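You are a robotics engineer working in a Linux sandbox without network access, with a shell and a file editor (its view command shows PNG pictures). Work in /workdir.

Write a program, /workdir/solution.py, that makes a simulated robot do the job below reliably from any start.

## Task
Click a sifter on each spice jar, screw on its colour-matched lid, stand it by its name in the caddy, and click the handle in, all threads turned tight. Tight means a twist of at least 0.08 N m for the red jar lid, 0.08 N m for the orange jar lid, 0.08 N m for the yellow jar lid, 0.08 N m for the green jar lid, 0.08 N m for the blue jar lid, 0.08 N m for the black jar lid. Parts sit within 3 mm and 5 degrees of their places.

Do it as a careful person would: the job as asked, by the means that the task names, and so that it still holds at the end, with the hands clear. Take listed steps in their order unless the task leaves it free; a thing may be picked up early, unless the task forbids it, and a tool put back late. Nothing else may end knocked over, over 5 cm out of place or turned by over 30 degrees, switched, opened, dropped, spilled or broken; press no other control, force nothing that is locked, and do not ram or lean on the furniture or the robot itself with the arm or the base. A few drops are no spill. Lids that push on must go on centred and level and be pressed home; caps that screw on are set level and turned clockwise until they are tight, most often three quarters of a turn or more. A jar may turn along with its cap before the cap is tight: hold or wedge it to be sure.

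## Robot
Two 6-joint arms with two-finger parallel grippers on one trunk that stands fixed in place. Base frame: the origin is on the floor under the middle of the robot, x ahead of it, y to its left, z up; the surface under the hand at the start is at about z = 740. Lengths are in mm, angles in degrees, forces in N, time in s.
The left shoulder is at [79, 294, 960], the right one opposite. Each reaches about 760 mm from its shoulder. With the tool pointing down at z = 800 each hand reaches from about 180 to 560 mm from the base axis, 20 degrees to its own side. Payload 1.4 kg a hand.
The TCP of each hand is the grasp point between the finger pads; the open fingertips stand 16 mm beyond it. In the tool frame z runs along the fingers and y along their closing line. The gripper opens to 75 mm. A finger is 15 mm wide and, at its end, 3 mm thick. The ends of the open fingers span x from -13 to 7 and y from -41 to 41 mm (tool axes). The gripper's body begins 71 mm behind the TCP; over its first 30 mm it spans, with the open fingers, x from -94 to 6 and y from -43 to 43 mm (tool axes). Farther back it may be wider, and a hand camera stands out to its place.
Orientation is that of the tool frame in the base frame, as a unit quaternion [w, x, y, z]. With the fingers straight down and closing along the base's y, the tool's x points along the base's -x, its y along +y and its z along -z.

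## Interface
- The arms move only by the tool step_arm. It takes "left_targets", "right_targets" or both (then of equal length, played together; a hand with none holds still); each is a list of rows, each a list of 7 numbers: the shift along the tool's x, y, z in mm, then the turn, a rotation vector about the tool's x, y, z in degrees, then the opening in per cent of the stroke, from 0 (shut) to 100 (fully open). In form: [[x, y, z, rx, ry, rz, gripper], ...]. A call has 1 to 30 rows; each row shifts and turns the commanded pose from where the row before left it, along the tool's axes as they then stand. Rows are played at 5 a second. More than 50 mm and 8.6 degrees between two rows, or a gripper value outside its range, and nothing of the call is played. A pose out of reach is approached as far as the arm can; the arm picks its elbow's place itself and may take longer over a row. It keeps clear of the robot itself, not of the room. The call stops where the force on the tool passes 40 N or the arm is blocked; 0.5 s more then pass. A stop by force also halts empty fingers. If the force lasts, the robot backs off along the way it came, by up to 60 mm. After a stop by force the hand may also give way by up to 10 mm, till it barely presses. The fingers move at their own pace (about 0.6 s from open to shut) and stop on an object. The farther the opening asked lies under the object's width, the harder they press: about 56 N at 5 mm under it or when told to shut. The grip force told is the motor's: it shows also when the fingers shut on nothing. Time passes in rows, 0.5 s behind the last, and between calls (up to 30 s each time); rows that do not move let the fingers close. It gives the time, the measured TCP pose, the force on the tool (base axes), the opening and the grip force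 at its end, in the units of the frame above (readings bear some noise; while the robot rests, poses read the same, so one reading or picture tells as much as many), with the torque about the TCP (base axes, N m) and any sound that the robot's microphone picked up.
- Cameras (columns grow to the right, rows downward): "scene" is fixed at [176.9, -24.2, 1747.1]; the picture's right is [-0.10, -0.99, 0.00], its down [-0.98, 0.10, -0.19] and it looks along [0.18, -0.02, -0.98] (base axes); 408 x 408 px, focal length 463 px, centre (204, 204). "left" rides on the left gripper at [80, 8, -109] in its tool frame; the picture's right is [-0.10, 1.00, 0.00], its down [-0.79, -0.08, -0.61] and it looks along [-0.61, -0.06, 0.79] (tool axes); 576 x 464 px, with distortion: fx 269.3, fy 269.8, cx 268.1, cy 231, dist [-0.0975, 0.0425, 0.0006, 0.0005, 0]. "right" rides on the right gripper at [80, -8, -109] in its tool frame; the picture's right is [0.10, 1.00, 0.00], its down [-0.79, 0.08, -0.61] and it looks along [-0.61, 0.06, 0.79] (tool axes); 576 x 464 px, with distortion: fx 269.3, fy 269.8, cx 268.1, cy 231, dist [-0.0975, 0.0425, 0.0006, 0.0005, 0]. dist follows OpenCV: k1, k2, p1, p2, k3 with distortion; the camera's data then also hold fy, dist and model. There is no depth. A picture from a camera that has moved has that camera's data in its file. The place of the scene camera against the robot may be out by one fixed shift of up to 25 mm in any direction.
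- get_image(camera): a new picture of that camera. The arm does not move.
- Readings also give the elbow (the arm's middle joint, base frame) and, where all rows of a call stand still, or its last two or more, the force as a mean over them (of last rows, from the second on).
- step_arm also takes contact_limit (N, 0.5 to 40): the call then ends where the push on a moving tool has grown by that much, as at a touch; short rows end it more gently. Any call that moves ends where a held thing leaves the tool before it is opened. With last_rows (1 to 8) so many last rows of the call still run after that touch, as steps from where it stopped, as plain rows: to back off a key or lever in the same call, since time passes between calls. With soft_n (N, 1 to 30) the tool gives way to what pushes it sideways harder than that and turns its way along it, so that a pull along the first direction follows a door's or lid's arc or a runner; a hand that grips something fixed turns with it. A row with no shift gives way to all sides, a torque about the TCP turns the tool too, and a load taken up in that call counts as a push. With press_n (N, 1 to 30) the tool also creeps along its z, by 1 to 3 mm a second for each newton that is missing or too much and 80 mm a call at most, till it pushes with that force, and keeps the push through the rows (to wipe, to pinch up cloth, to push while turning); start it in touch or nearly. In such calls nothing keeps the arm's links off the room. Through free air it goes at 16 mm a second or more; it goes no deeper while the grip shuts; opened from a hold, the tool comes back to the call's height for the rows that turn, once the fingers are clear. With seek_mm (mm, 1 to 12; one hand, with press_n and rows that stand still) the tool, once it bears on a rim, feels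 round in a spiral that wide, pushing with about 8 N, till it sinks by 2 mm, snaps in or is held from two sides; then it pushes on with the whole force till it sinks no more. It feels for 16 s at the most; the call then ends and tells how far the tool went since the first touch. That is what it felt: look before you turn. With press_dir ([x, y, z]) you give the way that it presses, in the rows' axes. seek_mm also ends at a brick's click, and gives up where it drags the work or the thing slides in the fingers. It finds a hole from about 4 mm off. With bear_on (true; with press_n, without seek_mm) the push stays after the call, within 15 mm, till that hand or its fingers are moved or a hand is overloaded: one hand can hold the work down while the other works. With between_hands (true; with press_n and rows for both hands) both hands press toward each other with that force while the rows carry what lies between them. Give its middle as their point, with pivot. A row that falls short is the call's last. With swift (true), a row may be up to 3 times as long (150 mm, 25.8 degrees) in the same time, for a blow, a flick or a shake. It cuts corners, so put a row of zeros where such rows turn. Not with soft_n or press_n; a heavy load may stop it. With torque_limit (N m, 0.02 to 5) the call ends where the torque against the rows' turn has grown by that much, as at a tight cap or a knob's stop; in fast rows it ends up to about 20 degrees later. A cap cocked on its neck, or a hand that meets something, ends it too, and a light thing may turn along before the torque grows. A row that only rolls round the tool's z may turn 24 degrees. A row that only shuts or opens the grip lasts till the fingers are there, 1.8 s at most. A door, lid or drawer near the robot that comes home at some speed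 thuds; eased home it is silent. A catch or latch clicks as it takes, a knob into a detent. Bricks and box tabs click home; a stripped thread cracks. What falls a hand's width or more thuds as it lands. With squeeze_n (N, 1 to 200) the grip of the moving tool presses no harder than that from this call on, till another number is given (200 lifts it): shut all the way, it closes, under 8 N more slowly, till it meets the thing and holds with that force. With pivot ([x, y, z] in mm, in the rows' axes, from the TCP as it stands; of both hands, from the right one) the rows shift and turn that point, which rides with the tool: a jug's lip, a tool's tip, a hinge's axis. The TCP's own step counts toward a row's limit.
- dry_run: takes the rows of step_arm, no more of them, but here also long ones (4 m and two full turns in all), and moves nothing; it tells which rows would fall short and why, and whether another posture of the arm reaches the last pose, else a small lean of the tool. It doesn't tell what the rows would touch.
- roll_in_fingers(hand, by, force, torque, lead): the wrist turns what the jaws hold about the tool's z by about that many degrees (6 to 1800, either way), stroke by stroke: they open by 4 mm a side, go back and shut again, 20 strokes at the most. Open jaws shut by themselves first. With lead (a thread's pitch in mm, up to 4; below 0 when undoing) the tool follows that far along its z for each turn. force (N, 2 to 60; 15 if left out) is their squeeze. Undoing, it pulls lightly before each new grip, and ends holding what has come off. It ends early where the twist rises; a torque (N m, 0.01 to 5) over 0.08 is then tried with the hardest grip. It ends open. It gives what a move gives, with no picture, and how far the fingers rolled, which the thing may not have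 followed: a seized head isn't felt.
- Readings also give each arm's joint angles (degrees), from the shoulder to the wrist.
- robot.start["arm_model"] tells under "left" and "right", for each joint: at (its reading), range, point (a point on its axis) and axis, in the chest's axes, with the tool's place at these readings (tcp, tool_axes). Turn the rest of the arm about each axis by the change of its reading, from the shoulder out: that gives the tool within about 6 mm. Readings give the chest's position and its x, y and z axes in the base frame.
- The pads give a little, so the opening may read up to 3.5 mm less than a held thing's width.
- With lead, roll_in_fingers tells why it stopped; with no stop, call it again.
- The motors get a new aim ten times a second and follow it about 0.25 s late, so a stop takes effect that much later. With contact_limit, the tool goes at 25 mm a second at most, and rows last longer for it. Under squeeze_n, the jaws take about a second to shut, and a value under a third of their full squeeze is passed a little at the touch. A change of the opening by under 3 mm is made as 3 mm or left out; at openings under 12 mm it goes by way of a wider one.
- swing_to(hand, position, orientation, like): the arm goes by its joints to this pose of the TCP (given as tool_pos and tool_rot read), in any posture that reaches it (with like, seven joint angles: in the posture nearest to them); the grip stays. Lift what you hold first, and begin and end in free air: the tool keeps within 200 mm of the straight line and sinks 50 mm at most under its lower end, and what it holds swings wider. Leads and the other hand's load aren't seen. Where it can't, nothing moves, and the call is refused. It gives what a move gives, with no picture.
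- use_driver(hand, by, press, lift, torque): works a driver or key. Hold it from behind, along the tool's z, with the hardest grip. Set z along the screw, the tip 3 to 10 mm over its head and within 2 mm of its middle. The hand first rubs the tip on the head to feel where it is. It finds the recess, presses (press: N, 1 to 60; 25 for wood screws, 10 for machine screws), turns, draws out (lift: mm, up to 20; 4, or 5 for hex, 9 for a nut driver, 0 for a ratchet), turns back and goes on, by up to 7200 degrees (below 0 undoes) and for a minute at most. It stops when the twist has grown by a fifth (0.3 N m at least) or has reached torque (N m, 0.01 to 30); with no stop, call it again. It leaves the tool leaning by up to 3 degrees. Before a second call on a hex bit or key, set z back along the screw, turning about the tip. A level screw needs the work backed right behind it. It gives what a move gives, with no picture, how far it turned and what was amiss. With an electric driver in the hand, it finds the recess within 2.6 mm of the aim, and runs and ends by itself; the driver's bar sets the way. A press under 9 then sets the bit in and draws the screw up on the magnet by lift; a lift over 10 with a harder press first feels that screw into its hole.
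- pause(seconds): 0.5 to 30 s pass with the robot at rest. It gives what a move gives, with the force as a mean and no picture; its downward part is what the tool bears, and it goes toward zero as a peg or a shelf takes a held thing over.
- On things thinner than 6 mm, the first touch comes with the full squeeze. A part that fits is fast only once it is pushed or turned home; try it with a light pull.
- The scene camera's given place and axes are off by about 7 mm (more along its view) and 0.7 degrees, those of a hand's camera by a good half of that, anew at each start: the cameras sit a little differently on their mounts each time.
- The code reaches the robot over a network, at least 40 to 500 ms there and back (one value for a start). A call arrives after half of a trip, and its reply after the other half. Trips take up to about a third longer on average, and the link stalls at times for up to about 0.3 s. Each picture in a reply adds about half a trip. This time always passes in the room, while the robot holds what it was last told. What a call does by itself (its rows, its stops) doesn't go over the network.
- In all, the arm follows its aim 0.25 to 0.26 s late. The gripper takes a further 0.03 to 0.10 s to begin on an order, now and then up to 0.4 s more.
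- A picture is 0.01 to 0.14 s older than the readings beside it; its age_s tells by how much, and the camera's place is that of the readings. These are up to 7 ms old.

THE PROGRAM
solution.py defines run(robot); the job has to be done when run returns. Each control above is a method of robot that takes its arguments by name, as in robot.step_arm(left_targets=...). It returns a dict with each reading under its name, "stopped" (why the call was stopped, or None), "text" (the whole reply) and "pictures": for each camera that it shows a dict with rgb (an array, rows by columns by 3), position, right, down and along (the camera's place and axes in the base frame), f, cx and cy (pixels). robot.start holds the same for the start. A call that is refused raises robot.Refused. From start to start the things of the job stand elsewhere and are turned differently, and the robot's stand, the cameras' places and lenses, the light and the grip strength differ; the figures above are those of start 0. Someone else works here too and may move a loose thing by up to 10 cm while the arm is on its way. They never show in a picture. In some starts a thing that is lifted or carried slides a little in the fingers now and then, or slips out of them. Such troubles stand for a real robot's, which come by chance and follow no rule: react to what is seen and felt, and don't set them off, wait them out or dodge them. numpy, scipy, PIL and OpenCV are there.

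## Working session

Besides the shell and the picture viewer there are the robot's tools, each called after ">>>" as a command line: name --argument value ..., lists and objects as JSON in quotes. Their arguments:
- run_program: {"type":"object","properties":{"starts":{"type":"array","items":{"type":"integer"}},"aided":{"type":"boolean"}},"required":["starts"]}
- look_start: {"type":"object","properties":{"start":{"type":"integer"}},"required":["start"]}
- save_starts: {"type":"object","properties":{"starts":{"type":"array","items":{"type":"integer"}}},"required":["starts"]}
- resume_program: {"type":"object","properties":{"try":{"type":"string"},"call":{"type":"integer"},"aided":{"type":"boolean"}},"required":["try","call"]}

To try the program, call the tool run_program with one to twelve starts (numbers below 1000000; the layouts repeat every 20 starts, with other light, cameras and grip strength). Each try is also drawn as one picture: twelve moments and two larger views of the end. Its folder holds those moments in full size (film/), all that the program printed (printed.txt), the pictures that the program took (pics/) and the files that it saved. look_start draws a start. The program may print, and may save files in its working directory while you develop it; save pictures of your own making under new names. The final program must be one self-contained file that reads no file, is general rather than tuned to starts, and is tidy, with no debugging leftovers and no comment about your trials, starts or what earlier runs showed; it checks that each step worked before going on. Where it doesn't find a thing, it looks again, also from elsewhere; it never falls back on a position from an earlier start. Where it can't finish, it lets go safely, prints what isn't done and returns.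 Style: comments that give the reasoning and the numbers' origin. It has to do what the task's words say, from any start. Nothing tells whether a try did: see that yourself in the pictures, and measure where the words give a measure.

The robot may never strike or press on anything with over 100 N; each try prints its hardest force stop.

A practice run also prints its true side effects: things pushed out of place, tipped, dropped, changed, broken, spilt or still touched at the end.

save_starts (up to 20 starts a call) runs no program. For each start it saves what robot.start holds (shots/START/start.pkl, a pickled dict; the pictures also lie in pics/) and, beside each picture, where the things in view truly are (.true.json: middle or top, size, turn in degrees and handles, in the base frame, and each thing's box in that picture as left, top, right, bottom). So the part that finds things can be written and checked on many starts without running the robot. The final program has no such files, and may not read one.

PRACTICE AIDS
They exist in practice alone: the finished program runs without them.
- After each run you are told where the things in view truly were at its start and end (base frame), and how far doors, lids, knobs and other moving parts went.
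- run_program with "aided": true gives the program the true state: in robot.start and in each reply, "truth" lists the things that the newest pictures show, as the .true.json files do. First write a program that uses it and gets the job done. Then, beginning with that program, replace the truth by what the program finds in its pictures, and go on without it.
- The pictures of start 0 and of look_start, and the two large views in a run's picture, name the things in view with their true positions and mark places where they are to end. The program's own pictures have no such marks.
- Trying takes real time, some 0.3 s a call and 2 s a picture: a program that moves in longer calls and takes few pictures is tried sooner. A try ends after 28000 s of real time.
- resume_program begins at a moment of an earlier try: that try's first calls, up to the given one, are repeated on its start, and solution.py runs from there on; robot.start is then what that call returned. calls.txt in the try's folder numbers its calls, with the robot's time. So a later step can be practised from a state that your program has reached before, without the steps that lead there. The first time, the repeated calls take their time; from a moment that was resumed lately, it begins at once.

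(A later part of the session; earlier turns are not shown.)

```bash
cd /workdir && cat src/c_arm.py
```

```text
# --------------------------------------------------------------------------
# An arm: where its hand truly is, and how to get it somewhere
# --------------------------------------------------------------------------

class Setback(Exception):
    """A step did not work; the caller looks again and tries anew."""


STROKE = 75.0
PLAY = np.array([0.07, 0.04, 0.04, 0.06, 0.08, 0.08])       # degrees left unexplained, per joint
# The joints give like springs (degrees per N m): 80 N m/rad in the arm, 10 in the wrist.
GIVE = np.degrees(1 / np.array([80.0, 80.0, 80.0, 10.0, 10.0, 10.0]))
FRICTION = np.array([0.22, 0.60, 0.48, 0.33, 0.36, 0.40])   # degrees a joint rests short of its aim
STICKING = np.array([0.08, 0.1, 0.08, 0.12, 0.2, 0.2])      # and how much that scatters


def eased(rows):
    """Shares of a way for each row, slow at both ends."""
    count = int(np.ceil(1.3 * rows)) + 1
    return (1 - np.cos(np.pi * np.arange(1, count + 1) / count)) / 2


class Arm:
    """The readings come from the motors. The true pose follows from them through a shifted,
    tilted foot, a zero error in each joint, sag under gravity and the gears' backlash."""

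    def __init__(self, robot, hand, belief):
        self.robot, self.hand, self.belief = robot, hand, belief
        self.chain = Chain(hand)
        self.foot = belief.add([8, 6, 4, 0.6, 0.8, 0.01], [0, 0, 0, 0, -0.8, 0])
        self.zero = belief.add([0.5, 0.5, 0.5, 2.2, 2.2, 2.2])
        self.sag = belief.add([0, 0.02, 0.02, 0.08, 0.15, 0.15], [0, 0.04, 0.025, 0.26, 0.2, 0.2])
        self.backlash = belief.add([0.06] * 6, 0.13)
        self.play = belief.add(PLAY)
        self.index = np.r_[self.foot, self.zero, self.sag, self.backlash, self.play]
        self.mount = belief.add([3.5] * 3 + [0.25] * 3)
        side = SIDE[hand]
        right, along = np.array([-0.0975 * side, 0.9952, 0]), np.array([-0.609, -0.0597 * side, 0.7909])
        self.camera_mount = given_pose({"position": [80, 8 * side, -109.4], "right": right,
                                        "down": np.cross(along, right), "along": along})
        self.reading_bias = np.zeros(3)
        self.lift = 0.0                 # N upward, on a load; below zero while it presses down
        self.lift_point = np.zeros(3)   # where, in the tool frame
        self.trailing = np.zeros(6)     # -1 to 1: where each link lies in its backlash
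        self.q = self.chain.solve(self.read_pose(robot.start))
        self.note(robot.start)
        self.note_picture(robot.start["pictures"][hand])
        self.aim, self.aim_is_sure = self.chain.tool(self.q), True
        self.friction, self.droop = FRICTION, np.zeros(6)
        self.opening = 100.0
        self.held, self.held_width = None, 0.0
        self.parked = False
        self.heard = ""
        self.fingers = Thing(belief, "fingers")
        self.fingers.put(np.eye(4), np.zeros(6), self)
        self.finger_sightings = 0

    # ---- where it is

    def read_pose(self, reply):
        w, x, y, z = reply[self.hand + "_tool_rot"]
        sine = np.linalg.norm([x, y, z])
        turn = np.degrees(2 * np.arctan2(sine, w)) * np.array([x, y, z]) / max(sine, 1e-9)
        return frame(np.array(reply[self.hand + "_tool_pos"]) - self.reading_bias, turn)

    def set_angles(self, q):
        if q is not None:
            moved = np.abs(q - self.q)
            self.trailing = np.clip(self.trailing - (q - self.q) * (moved > 0.1) / 0.15, -1, 1)
            self.belief.fade(self.play, np.exp(-moved / 2 - moved.max() / 40), PLAY)
            self.q = q
        self.load = self.chain.gravity(self.q) - self.effort(self.q)

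    def effort(self, q):
        """The joint torques that the lift takes."""
        if not self.lift:
            return np.zeros(6)
        return self.chain.torques(q, self.lift * UP, carry(self.chain.tool(q), self.lift_point))

    def note(self, reply):
        self.reply = reply
        self.width = reply[self.hand + "_grip_width"]
        self.force = np.array(reply.get(self.hand + "_mean force", reply[self.hand + "_ft_force"]))
        self.twist = reply[self.hand + "_torque"][2]
        self.set_angles(self.chain.solve(self.read_pose(reply)))

    def note_picture(self, picture):
        """A picture's camera data give the read pose with more digits than the readings do."""
        pose = given_pose(picture) @ inverse(self.camera_mount)
        error = np.clip(self.read_pose(self.reply)[:3, 3] - pose[:3, 3], -1, 1)
        self.reading_bias = self.reading_bias + error * (0.3 if self.reading_bias.any() else 1)
        self.set_angles(self.chain.solve(pose))

    def joint_error(self, values, load, trailing):
        weighed = np.tanh(load / 0.1)       # 0.1 N m of weight takes up the backlash
        side = weighed + (1 - np.abs(weighed)) * trailing
        return values[self.zero] + values[self.sag] * load + values[self.backlash] * side + values[self.play]

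    def footing(self, values):
        step = values[self.foot]
        return frame(self.chain.foot + step[:3], step[3:]) @ frame(-self.chain.foot)

    def pose(self, values=None):
        values = self.belief.mean if values is None else values
        q = self.q + self.joint_error(values, self.load, self.trailing)
        return self.footing(values) @ self.chain.tool(q)

    def camera_in_hand(self, values=None):
        values = self.belief.mean if values is None else values
        return nudged(self.camera_mount, values[self.mount])

    def camera(self, values=None):
        return self.pose(values) @ self.camera_in_hand(values)

    def angles_for(self, pose, trailing=0.0):
        """The readings at which the hand truly has this pose, or None."""
        values = self.belief.mean
        q = self.chain.solve(inverse(self.footing(values)) @ pose)
        if q is None:
            return None
        return q - self.joint_error(values, self.chain.gravity(q) - self.effort(q), trailing)

    def slack_at(self, pose):
        values = self.belief.mean
        q = self.chain.solve(inverse(self.footing(values)) @ pose)
        return slack(None if q is None else q - values[self.zero])

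    def reachable(self, pose):
        """High up, the wrist can't point straight down far out: the pose tipped outward as needed."""
        across = level(bearing(pose[:3, 3] - self.chain.foot) - 90)
        for tip in np.arange(0, 25, 1.5):
            tipped = nudged(pose, np.r_[0, 0, 0, across * tip])
            if self.slack_at(tipped) >= 2.5:
                return tipped
        return None

    # ---- moving

    def send(self, aims, rest=0, **options):
        """Play aims (joint readings) as rows. Rows are steps, so the aim is kept track of here."""
        if not self.aim_is_sure:
            self.fix_aim()
        rows, pose = [], self.aim
        for aim in aims:
            for point in line(pose, self.chain.tool(aim), 49, 8.5):
                step = inverse(pose) @ point
                rows.append([*step[:3, 3].tolist(), *rotvec(step[:3, :3]).tolist(), self.opening])
                pose = point
        rows += [[0.0] * 6 + [self.opening]] * rest
        for first in range(0, len(rows), 30):
            reply = self.robot.step_arm(**{self.hand + "_targets": rows[first:first + 30]}, **options)
            self.note(reply)
            self.heard += str(reply.get("heard", ""))
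            if reply["stopped"] or f"{self.hand} hand out of reach" in reply["text"]:
                self.aim = self.chain.tool(self.q)
                self.aim_is_sure = "commanded pose is now the measured one" in reply["text"]
                raise Setback(f"the {self.hand} arm stopped short: {reply['stopped'] or 'out of reach'}")
        self.aim = pose

    def angles_along(self, poses):
        path, last, trailing = [], self.q, self.trailing
        for pose in poses:
            q = self.angles_for(pose, trailing)
            if slack(q) < 0.5:
                raise Setback(f"out of the {self.hand} arm's reach")
            trailing = np.clip(trailing - (q - last) / 0.3, -1, 1)
            last = self.angles_for(pose, trailing)
            path.append(last)
        return path

    def follow(self, path, rest=0):
        """Run through joint angles, aiming ahead of each moving joint by its friction."""
        start, anchor, way, aims = self.q, self.q, np.zeros(6), []
        for q in path:
            moving = np.abs(q - anchor) > 0.08
            way = np.where(moving, np.sign(q - anchor), way)
            anchor = np.where(moving, q, anchor)
            aims.append(anchor + way * self.friction + self.droop + GIVE * self.effort(anchor))
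        self.send(aims, rest)
        return way * (np.abs(self.q - start) > 0.5), self.q - anchor

    def glide(self, poses, rest=0):
        """Follow poses in free air, and learn a little from where the joints come to rest."""
        way, past = self.follow(self.angles_along(poses), rest)
        past = np.clip(past, -0.5, 0.5) * (way != 0)
        self.friction = self.friction - 0.06 * way * past
        self.droop = self.droop - 0.06 * past

    def slide(self, goal, mm=20.0):
        """A straight move that starts and ends gently, at about mm a row."""
        start = self.pose()
        step = twist(start, goal)
        rows = max(np.linalg.norm(step[:3]) / mm, np.linalg.norm(step[3:]) / 5)
        self.glide([nudged(start, step * share) for share in eased(rows)])

    def steer(self, goal, point, mm=2.0, rest=0):
        """A short, exact move of a point of the hand. A joint that moves at all sticks and slips
        by a tenth of a degree or two, so only those move that gain more than this puts at risk."""
        wanted = self.angles_along([goal])[0] - self.q
        points, axes, _ = self.chain.joint_lines(self.q)
        lever = np.radians(np.cross(axes, carry(self.chain.tool(self.q), point) - points))
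        effect = np.hstack([lever * [1, 1, 0.5], axes * 0.7]).T     # a degree weighs 0.7 mm
        risk = (effect ** 2).sum(0) * STICKING ** 2
        options = []
        for moving in itertools.product((0, 1), repeat=6):
            step = np.linalg.lstsq(effect * moving, effect @ wanted, rcond=None)[0]
            options.append((np.sum((effect @ (wanted - step)) ** 2) + risk @ moving, step))
        step = min(options, key=lambda option: option[0])[1]
        count = int(np.linalg.norm(step @ lever) / mm) + 2
        self.follow([self.q + step * (i + 1) / count for i in range(count)], rest)

    def miss(self, goal, point):
        return carry(self.pose(), point) - carry(goal, point)

    def settle(self, goal, point, within, tries):
        """Correct the hand until this point of it is sideways within so many mm of its goal."""
        for _ in range(tries):
            miss = self.miss(goal, point)
            if np.hypot(*miss[:2]) < within and abs(miss[2]) < 2 * within:
                return
            self.steer(goal, point, rest=1)

    def bear(self, poses, forces, point, rest=0):
        """Hold these poses while pushing down with these forces at a point of the hand.
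        The aims lie beyond the poses by what each joint gives under its share of the force."""
        aims, last, self.lift_point = [], self.q, point
        for pose, force in zip(poses, forces):
            self.lift = -force
            q = self.angles_for(pose)
            if slack(q) < 0.5:
                raise Setback(f"out of the {self.hand} arm's reach")
            aims.append(q + GIVE * self.effort(q) + self.droop + self.friction * np.clip((q - last) / 0.5, -1, 1))
            last = q
        self.send(aims, rest)

    def fix_aim(self):
        """After a stop the aim is known only roughly; a swing to where the hand is sets it anew."""
        position, orientation, like = (self.reply[self.hand + name] for name in
                                       ("_tool_pos", "_tool_rot", "_joint angles"))
        self.aim, self.aim_is_sure = self.read_pose(self.reply), True
        with contextlib.suppress(self.robot.Refused):
            self.note(self.robot.swing_to(hand=self.hand, position=position, orientation=orientation, like=like))

    def has_clicked(self):
        return "snap" in self.heard or "click" in self.heard

    def take(self, thing, weight):
        self.held, self.held_width, self.lift = thing, self.width, weight
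        self.lift_point = thing.local()[:3, 3] if thing else np.zeros(3)

    def still_holds(self):
        return self.width > self.held_width - 5

    def open_to(self, width):
        """Takes effect with the next rows."""
        self.opening = float(np.clip(100 * width / STROKE, 0, 100))

    def grip(self, width, **options):
        self.open_to(width)
        self.send([], rest=1, **options)
```

```bash
cd /workdir && cat src/f_room.py
```

```text
# --------------------------------------------------------------------------
# The room: what stands where, and what the hand would touch
# --------------------------------------------------------------------------

LOOSE_IN_STAND = np.array([0.5, 0.5, 0.5, 2.0, 0.3, 0.7])       # the handle may lean by some degrees in it


def footprint(thing):
    """Half length, half width and corner radius of the space that a thing takes on the table."""
    return {"sifter": (0, 0, SIFTER_R), "lid": (0, 0, LID_R), "jar": (0, 0, LID_R),
            "caddy": (*CADDY_SIZE[:2] / 2, 0), "stand": (*STAND_SIZE[:2] / 2, 0),
            "handle": (LEG_X - 3, 0, GRIP_R)}[thing.kind]


def gap_to(thing, points):
    """Level distance from points to a thing's footprint."""
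    pose, (length, width, radius) = thing.pose(), footprint(thing)
    local = (np.asarray(points)[..., :2] - pose[:2, 3]) @ rot([0, 0, bearing(pose[:3, 0])])[:2, :2]
    return np.linalg.norm(np.maximum(np.abs(local) - [length, width], 0), axis=-1) - radius


def hand_points(width):
    """Points on the hand's hull in the tool frame: fingers, rails, motor, camera and wrist."""
    points = []
    for z, front, thick in ((16, -5, 3), (10, -11, 4.2), (4, -17.5, 5.3), (-3, -24, 6.5), (-11, -30.5, 8),
                            (-20, -40, 12), (-30, -50, 16.5), (-41, -68, 21), (-53, -90, 24.5)):
        points += itertools.product(np.linspace(front, 5.5, 2 - int(front / 14)),
                                    (-width / 2 - thick, width / 2 + thick), [z])
    points += itertools.product(np.linspace(-94, 8, 5), np.linspace(-62, 62, 6), (-60, -90))
    points += itertools.product((74, 102), (-22, 0, 22), (-104, -132))
    points += itertools.product((25, 50), (-12, 12), [-108])
    for z in (-125, -165, -200):
        points += list(arc(36, z, 8, centre=(-44, 0))[0])
    return np.array(points, float)


class Obstacles:
    """Things as upright blocks with rounded corners, with the table and the robot's own plate."""

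    def __init__(self, things, plate_shift):
        blocks = [(*t.at[:2], bearing(t.pose()[:3, 0]), *footprint(t), t.at[2] + height_of(t)) for t in things]
        blocks.append((plate_shift, 0, 0, 164, 434, 0, 860))
        self.x, self.y, yaw, self.length, self.width, self.radius, self.top = np.array(blocks).T[:, :, None]
        self.cos, self.sin = np.cos(np.radians(yaw)), np.sin(np.radians(yaw))

    def distances(self, points):
        x, y = points[:, 0] - self.x, points[:, 1] - self.y
        aside = np.hypot(np.maximum(np.abs(self.cos * x + self.sin * y) - self.length, 0),
                         np.maximum(np.abs(self.cos * y - self.sin * x) - self.width, 0)) - self.radius
        above = points[:, 2] - self.top
        return np.where((aside > 0) & (above > 0), np.hypot(aside, above), np.maximum(aside, above)).min(0)

    def clearance(self, pose, hull):
        """mm to spare, beyond what the hand may stray: 2 mm at the TCP and 3 degrees about it."""
        points, lever = carry(pose, hull), np.linalg.norm(hull, axis=1)
        off_table = (points[:, 2] - TABLE - 4)[np.hypot(hull[:, 0], hull[:, 2] - 8) > 22]     # the pads may skim it
        return min((self.distances(points) - 2 - 0.05 * lever).min(), off_table.min())


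class Room:
    def __init__(self, robot):
        self.robot = robot
        belief = self.belief = Belief()
        self.arms = [Arm(robot, hand, belief) for hand in SIDE]
        self.scene_pose = given_pose(robot.start["pictures"]["scene"])
        self.scene_error = belief.add([12, 12, 20, 0.6, 0.6, 0.6])
        self.caddy, self.stand, self.handle = (Thing(belief, kind) for kind in ("caddy", "stand", "handle"))
        self.jars = [Thing(belief, "jar", colour) for colour in WELLS]
        self.lids = [Thing(belief, "lid", colour) for colour in WELLS]
        self.sifters = [Thing(belief, "sifter") for _ in WELLS]
        self.handle.put(frame(UP * STAND_FLOOR), LOOSE_IN_STAND, self.stand)
        self.all_lids = list(self.lids)     # self.lids and self.sifters hold those not yet on a jar
        self.attempt = None     # the grip in use: thing, arm, heading and pitch
        self.failed = []        # the grips with which something went wrong
        self.missed = set()     # things not seen where they were believed to be
        self.bare = np.zeros(GRID.shape[:2], bool)      # table that is known to be table

    @property
    def things(self):
        return [self.caddy, self.stand, self.handle, *self.jars, *self.lids, *self.sifters]

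    @property
    def known(self):
        return [t for t in self.things if t.rough is not None and getattr(t.holder, "rough", 0) is not None]

    def lid_of(self, jar):
        return next(lid for lid in self.all_lids if lid.colour == jar.colour)

    def obstacles(self, *but):
        return Obstacles([t for t in self.known if t not in but and not isinstance(t.holder, Arm)],
                         max(self.belief.mean[arm.foot[0]] for arm in self.arms))

    def scene_camera(self, values):
        return nudged(self.scene_pose, values[self.scene_error])

    def look(self, arm):
        picture = self.robot.get_image(camera=arm.hand)["pictures"][arm.hand]
        arm.note_picture(picture)
        view = View(picture, arm.camera())
        if arm.finger_sightings < 2 and not arm.held:
            self.sight_fingers(arm, view)
        hide_hand(view, arm)
        survey = self.study(Survey(self.belief, view, arm.camera, np.r_[arm.index, arm.mount], self.known))
        chart = Chart(view)
        for thing in self.jars + self.lids if chart.table is not None else ():
            if thing.holder is None and thing in survey.things and survey.sees(thing):
                thing.votes[chart.colour_of(thing, survey.things)] += 1
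        return survey

    def sort_colours(self):
        """From above, paprika and cayenne look much alike: go by what the close pictures have shown."""
        for group in [jar for jar in self.jars if jar.top != "lid"], self.lids:
            def merit(colours):
                return sum(t.votes[colour] + (t.colour == colour) / 2 for t, colour in zip(group, colours))

            for thing, colour in zip(group, max(itertools.permutations([t.colour for t in group]), key=merit)):
                thing.colour = colour

    def sight_fingers(self, arm, view):
        """The fingers show how the camera sits on the hand, if what is behind them is bright."""
        before = self.belief.mean.copy(), self.belief.cov.copy()
        survey = Survey(self.belief, view, arm.camera, np.r_[arm.index, arm.mount], [arm.fingers]).run()
        if survey.support.get(arm.fingers, 0) >= 0.85:
            arm.finger_sightings += 1
        else:
            self.belief.mean, self.belief.cov = before
        view.pose = arm.camera()

    def look_from_above(self):
        picture = self.robot.get_image(camera="scene")["pictures"]["scene"]
        view = View(picture, self.scene_camera(self.belief.mean))
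        return self.study(Survey(self.belief, view, self.scene_camera, self.scene_error, self.known))

    def map_table(self, view):
        """Where a thing may be set down: among the parts, or on wood 45 mm from all else."""
        points = np.c_[GRID.reshape(-1, 2), np.full(GRID.size // 2, TABLE)]
        wood = ndimage.uniform_filter(Chart(view).likeness("table", 0.0), 3) > 0.35
        taken = np.any([hides(t, view.eye, points) for t in self.known], 0).reshape(wood.shape)
        among = np.zeros(wood.shape, np.uint8)
        cells = np.array([(t.at[:2] - GRID[0, 0])[::-1] / CELL for t in self.known], np.int32)
        cv2.fillConvexPoly(among, cv2.convexHull(cells), 1)
        inner = ndimage.distance_transform_edt(wood | ndimage.binary_dilation(taken | (among > 0), iterations=3))
        regions = ndimage.label((inner * CELL > 45) | (among > 0))[0]
        self.bare = regions == regions[among > 0][0]

    def study(self, survey):
        """Measure what is known; then look for what is unknown or no longer in its place."""
        survey.run()
        self.missed = {t for t in self.known if not survey.sees(t)
                       and (t in self.missed or t.holder is None and survey.misses(t))}
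        wanted = [t for t in self.things if t is not self.handle and (t.rough is None or t in self.missed)]
        if wanted:
            self.find(survey, wanted)
            survey.things = self.known
        return survey

    def find(self, survey, wanted):
        chart = Chart(survey.view)
        if chart.table is None:
            return
        filled = [jar.colour for jar in self.jars if jar.holder is self.caddy]
        scores = {thing: chart.scores(thing, filled) for thing in wanted}
        for _ in range(len(wanted) + 8):
            placed = [t for t in self.known if t not in scores and t.holder is None]
            free = np.min([gap_to(t, GRID) for t in placed] + [np.full(GRID.shape[:2], 99)], 0)
            options = []
            for thing, (score, turn) in scores.items():
                # A thing is moved by 10 cm at most, and like things are laid out together.
                near = [thing] if thing.rough is not None else [t for t in placed if t.kind == thing.kind]
                stray = np.min([gap_to(t, GRID) for t in near], 0) if near else 0
                merit = (score - np.maximum(stray - 130, 0) / 1500) * (free > sum(footprint(thing)[1:]) - 8)
                cell = np.unravel_index(merit.argmax(), merit.shape)
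                if merit[cell] > 0.4:
                    # The caddy goes first, as parts of it look like the stand, and the black lid last.
                    rank = {"caddy": 1, "black lid": -1}.get(str(thing), 0)
                    options.append((rank + merit[cell], thing, cell, turn[cell]))
            if not options:
                return
            _, thing, cell, yaw = max(options, key=lambda option: option[0])
            if self.confirm(survey, thing, GRID[cell], yaw):
                del scores[thing]
            else:
                scores[thing][0][np.linalg.norm(GRID - GRID[cell], axis=-1) < 20] = 0

    def confirm(self, survey, thing, place, yaw):
        """Accept a match of colours if the thing's outline fits there too."""
        before, camera = (thing.rough is not None and thing.local(), thing.holder), survey.view.pose
        thing.stand(*place, yaw, spread=3.0)
        check = Survey(self.belief, survey.view, lambda values: camera, [], self.known).run([thing])
        # The caddy's colours can't be mistaken; wood on wood and glass have faint edges.
        if check.support.get(thing, 0) < {"caddy": 0.3, "stand": 0.5, "jar": 0.58}.get(thing.kind, 0.66):
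            thing.rough = None
            if before[0] is not False:
                thing.put(before[0], Thing.ON_TABLE * 2, before[1])
            return False
        thing.votes.clear()
        survey.support[thing], survey.visible[thing] = check.support[thing], check.visible[thing]
        self.missed.discard(thing)
        top = thing.at + UP * height_of(thing)

        def placed_by(values):
            error = survey.camera_of(values) @ inverse(camera)
            eye, way = carry(error, camera[:3, 3]), error[:3, :3] @ (top - camera[:3, 3])
            return frame(eye + way * (top[2] - eye[2]) / way[2], [0, 0, rotvec(error[:3, :3])[2]])

        self.belief.loosen(thing.index, Thing.ON_TABLE * 1.5)
        self.belief.tie(thing.index, self.belief.slopes(placed_by, survey.camera_index))
        return True
```

```bash
cd /workdir && cat src/g_plan.py
```

```text
# --------------------------------------------------------------------------
# Planning: which arm holds a thing how, and by which way it goes
# --------------------------------------------------------------------------

BITE = np.array([-1.0, 0.0, 8.0])       # the point of the pads that a thing's axis runs through
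PITCHES = (0, 10, 20, 28, 35, 40, 45, 50, -12)      # forward for reach, back to lift the camera over the plate
SLACK = 3.5                             # degrees kept from any joint's limit when planning
SPARE = 15.0                            # the fingers open this much wider than what they take
TURN_OPENING = 62.0
NOWHERE = np.array([5000.0, 0.0, TABLE])


def width_of(thing):
    return 2 * {"sifter": SIFTER_R, "lid": LID_R, "jar": LID_R, "handle": GRIP_R}[thing.kind]


def bite_height(thing, pitch):
    if thing.kind == "sifter":
        # As deep as the fingertips' lower corner allows, with 1.4 mm left over the table.
        return 1.4 + 8.1 * np.cos(np.radians(pitch)) + 5.4 * abs(np.sin(np.radians(pitch)))
    if thing.kind == "lid":
        return 13.0 + max(pitch, 0) / 25
    return CAPPED_H - 10 if thing.fast else 48.0       # an open jar by its body, above its weight


def grasp(thing, base, heading, pitch):
    """The tool's pose that holds a round thing whose underside is at base."""
    return pointing(base + UP * bite_height(thing, pitch), heading, pitch) @ frame(-BITE)


def hull_of(thing):
    """Points round the underside of a thing, in its own frame."""
    if thing.kind == "handle":
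        return np.array([[x, 0, z] for x in (-LEG_X, LEG_X) for z in (0, 40)], float)
    return np.vstack([arc(width_of(thing) / 2, 0, 10)[0], np.zeros(3)])


def comfort(arm, pose, hull, obstacles):
    """How good a pose is to work in, with 35 mm of straight lift from it; None if it won't do."""
    free = min(arm.slack_at(pose), arm.slack_at(raised(pose, 35)))
    clear = obstacles.clearance(pose, hull) if free >= SLACK else -1
    if clear < 0:
        return None
    return min(free, 14) / 14 + min(clear, 10) / 6 - abs(arm.chain.polar(pose)[3]) / 250


def headings(arm, base):
    return bearing(base - arm.chain.foot) + np.arange(-110, 111, 10)


class Planner(Room):
    def holds(self, thing, base, grips=None, ignore=()):
        """For each grip (arm, pitch) that can hold the thing at base: its merit and best heading.
        A round thing may be taken at one heading and set down at another, but only at one pitch."""
        obstacles = self.obstacles(thing, *ignore)
        hull, found = hand_points(width_of(thing) + SPARE), {}
        for arm, pitch in itertools.product(self.arms, PITCHES) if grips is None else grips:
            if apart(base, arm.chain.foot) > 540 + 4 * max(pitch, 0):
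                continue
            options = [(comfort(arm, grasp(thing, base, heading, pitch), hull, obstacles), heading)
                       for heading in headings(arm, base)]
            options = [(merit - abs(pitch) / 90 - self.mishaps(thing, arm, heading, pitch), heading)
                       for merit, heading in options if merit is not None]
            if options:
                found[arm, pitch] = max(options)
        return found

    def mishaps(self, thing, arm, heading, pitch):
        """What has gone wrong with a grip speaks against it, and against those like it."""
        return sum(0.7 for failed in self.failed if failed[:2] == (thing, arm)
                   and abs(wrapped(failed[2] - heading)) < 45 and abs(failed[3] - pitch) < 15)

    def turning_range(self, arm, jar, base):
        """The widest run of headings through which the upright hand can turn a lid on this jar."""
        lid, obstacles, hull = self.lid_of(jar), self.obstacles(jar), hand_points(TURN_OPENING)
        best, run = [], []
        for heading in headings(arm, base)[1:-1]:
            fits = comfort(arm, grasp(lid, base + UP * (CAPPED_H - LID_H), heading, 0), hull, obstacles)
            run = run + [heading] if fits is not None else []
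            best = max(best, run, key=len)
        return (best[0], best[-1]) if len(best) > 12 else None

    def spots(self, thing, gap):
        """Free places for a thing, every 12 mm, and how far each is from the nearest other thing."""
        places = GRID[::4, ::4][self.bare[::4, ::4]]
        gaps = np.min([gap_to(t, places) for t in self.known if t is not thing and t.holder is None], 0)
        gaps -= width_of(thing) / 2
        return np.c_[places, np.full(len(places), TABLE)][gaps > gap], gaps[gaps > gap]

    @contextlib.contextmanager
    def supposing(self, thing, place):
        """Plan as if a thing stood at place."""
        rough, holder = thing.rough, thing.holder
        thing.rough, thing.holder = frame(place - self.belief.mean[thing.index[:3]]), None
        yield
        thing.rough, thing.holder = rough, holder

    def loose(self):
        return [t for t in self.known if t.holder is None and t.kind in ("sifter", "lid", "jar")]

    def ease(self, thing, grips):
        """How well a thing can be taken where it stands; a jar's lid also needs room to be turned."""
        merit = max([-1.5] + [merit for merit, _ in self.holds(thing, thing.at, grips).values()])
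        if thing.kind == "jar":
            return merit / 3 + 3 * (thing.fast or self.turnable(thing))
        return merit

    def turnable(self, jar):
        return any(self.turning_range(arm, jar, jar.at) for arm in self.arms)

    def best_spot(self, thing, gap, liking, judge):
        """The free place that judge rates best and that least hinders the work on its neighbours,
        out of the likeliest hundred that lie apart."""
        unhindered = {}

        def hindrance(place):
            total = 0.0
            for other in self.loose():
                # The hand stands out 115 mm from what it holds.
                if other is not thing and apart(other.at, place) < 115 + 2 * LID_R:
                    if other not in unhindered:
                        with self.supposing(thing, NOWHERE):
                            grips = foremost(self.holds(other, other.at))
                            unhindered[other] = grips, self.ease(other, grips)
                    with self.supposing(thing, place):
                        total += unhindered[other][1] - self.ease(other, unhindered[other][0])
            return total

        places, gaps = self.spots(thing, gap)
        likings = np.minimum(gaps, 50) / 40 + liking(places)
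        tried, found, harmless = [], [], 0
        for i in np.argsort(-likings):
            if harmless == 5 or len(tried) == 100:
                break
            if all(apart(places[i], other) > 25 for other in tried):
                tried.append(places[i])
                merit = judge(places[i])
                if merit is not None:
                    harm = hindrance(places[i])
                    found.append((merit + likings[i] - 2 * harm, i))
                    harmless += harm < 0.7
        return places[max(found)[1]] if found else None

    def halfway(self, thing, here, there):
        """A place to which a thing can be taken with a grip of here, to go on with one of there."""
        def judge(place):
            middle = self.holds(thing, place, dict.fromkeys(foremost(here) + foremost(there)))
            legs = shared(here, middle), shared(middle, there)
            return None if None in legs else legs[0][0] + legs[1][0]

        def liking(places):
            beyond = [np.min([np.maximum(distances(places, arm.chain.foot) - 400 - 4 * pitch, 0)
                              for arm, pitch in foremost(grips)], 0) for grips in (here, there)]
            return -sum(beyond) / 60 - np.maximum(290 - places[:, 0], 0) / 60 - distances(places, thing.at) / 800

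        return self.best_spot(thing, 12, liking, judge) if here and there else None

    def bench(self, jar, here):
        """A place to which a jar can be taken and at which a lid can be turned on it, best by the
        arm that can also fetch that lid."""
        lid = self.lid_of(jar)
        fetchers = [arm for arm, _ in self.holds(lid, lid.at, [(arm, 0) for arm in self.arms])]
        others = [other for other in self.jars if other is not jar and other in self.known]

        def judge(place):
            ranges = {arm: self.turning_range(arm, jar, place) for arm in self.arms}
            merits = [(span[1] - span[0]) / 100 + (arm in fetchers) for arm, span in ranges.items() if span]
            leg = merits and shared(here, self.holds(jar, place, list(here)))
            return leg[0] + max(merits) if leg else None

        def liking(places):
            beyond = {arm: np.maximum(distances(places, arm.chain.foot) - 410, 0) / 25 for arm in self.arms}
            crowding = sum(np.maximum(95 - distances(places, other.at), 0) for other in others) / 15
            return (np.max([(arm in fetchers) / 2 - beyond[arm] for arm in self.arms], 0) - crowding
                    - np.maximum(265 - places[:, 0], 0) / 25 - distances(places, jar.at) / 500)

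        return self.best_spot(jar, 22, liking, judge) if here else None

    def handle_grasps(self, arm):
        """Ways for this arm to take the handle where it is and hold it in the caddy, either way round:
        merit, the tool's pose in the handle's frame, and the handle's in the caddy's. The bar is round,
        so the fingers may come from any side as long as they close across it."""
        handle, found = self.handle, []
        hull, obstacles, source = hand_points(width_of(handle) + 2 * SPARE), self.obstacles(handle), handle.pose()
        seats = [frame(UP * HANDLE_FLOOR, [0, 0, turn]) for turn in (0, 180)]
        if handle.holder is self.caddy:
            seats = [handle.rough]
        for azimuth, tilt, sign in itertools.product(range(0, 360, 8), range(0, 61, 6), (1, -1)):
            fingers = level(azimuth, np.sin(np.radians(tilt))) - UP * np.cos(np.radians(tilt))
            across = sign * np.cross([1, 0, 0], fingers) / np.hypot(*fingers[1:])
            grip = frame(UP * GRIP_Z, np.c_[np.cross(across, fingers), across, fingers]) @ frame(-BITE)
            taking = comfort(arm, source @ grip, hull, obstacles)
            for seat in seats if taking is not None else ():
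                pose = self.caddy.pose() @ seat @ grip
                setting = comfort(arm, pose, hull, obstacles)
                if setting is None or handle.holder is self.stand and arm.slack_at(raised(pose, CAPPED_H + 15)) < SLACK:
                    continue
                # The camera should have both legs' ends well in its picture, and the soft wrist
                # should bear little of the push (its lever in m).
                ends = carry(inverse(grip @ arm.camera_mount), [[-LEG_X, 0, 0], [LEG_X, 0, 0]])
                outside = np.maximum(np.abs(ends[:, :2] / ends[:, 2:]) - [0.8, 0.7], 0).max()
                lever = np.abs(arm.chain.torques(arm.chain.solve(pose), UP, self.caddy.at)[3:]).max()
                merit = (taking + setting - tilt / 100 - 4 * outside * (handle.holder is self.stand) - 20 * lever
                         - self.mishaps(handle, arm, *attitude(source @ grip)[:2]))
                found.append((merit, grip, seat))
        return found

    def viewpoints(self, place):
        """Poses, from three sides, in which a hand's camera has a place in view ahead of the fingers."""
        hull, obstacles = hand_points(STROKE), self.obstacles()
        arms = sorted(self.arms, key=lambda arm: apart(place, arm.chain.foot))
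        for aside in (0, 60, -60):
            for arm, pitch in itertools.product(arms, (0, 15, 30, 45)):
                heading = bearing(place[:2] - arm.chain.foot[:2]) + aside
                pose = pointing([*place[:2], TABLE + 40], heading, pitch) @ frame(UP * -150)
                if arm.slack_at(pose) >= SLACK and obstacles.clearance(pose, hull) > 10:
                    yield arm, pose
                    break

    def route(self, arm, goal):
        """Poses to goal: up, across and down. A load goes as low as is clear, in case it slips; the empty
        hand keeps over the jars' height, in case one has been moved."""
        start, hull = arm.pose(), hand_points(max(arm.width, arm.opening * STROKE / 100))
        if arm.held:
            hull = np.vstack([hull, carry(arm.held.local(), hull_of(arm.held))])
        obstacles, ends = self.obstacles(), np.array([arm.chain.polar(start), arm.chain.polar(goal)])

        def leg(first, last):
            way = twist(arm.chain.unpolar(first), arm.chain.unpolar(last))
            rows = max(np.linalg.norm(way[:3]) / (28 if arm.held else 36),
                       np.abs(last - first + [0, 0, 0, last[1] - first[1], 0, 0])[[1, 3, 4, 5]].max() / 6.5)
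            return [arm.reachable(arm.chain.unpolar(first + (last - first) * share))
                    for share in eased(rows)] if rows > 0.05 else []

        lowest = min(TABLE + CAPPED_H + 40, ends[:, 2].max() if arm.held else np.inf)
        for height in [*np.arange(lowest, 1070, 20), *np.arange(lowest - 20, TABLE, -20)]:
            tops = ends.copy()
            tops[:, 2] = np.maximum(tops[:, 2], height)
            across = leg(*tops)
            if all(pose is not None and obstacles.clearance(pose, hull) > 7 for pose in across):
                poses = leg(ends[0], tops[0]) + across + leg(tops[1], ends[1])
                if all(pose is not None for pose in poses):
                    return poses
        raise Setback(f"no clear way for the {arm.hand} arm")


def distances(places, point):
    return np.linalg.norm(places[:, :2] - point[:2], axis=1)


def foremost(grips):
    """The two best grips of each arm."""
    ranked = sorted(grips, key=lambda grip: -grips[grip][0])
    return [grip for hand in SIDE for grip in [g for g in ranked if g[0].hand == hand][:2]]


def shared(here, there):
    """The best grip that serves at both places: merit, arm, pitch and the two headings."""
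    options = [(here[grip][0] + there[grip][0], *grip, here[grip][1], there[grip][1])
               for grip in here if grip in there]
    return max(options, key=lambda option: option[0], default=None)
```

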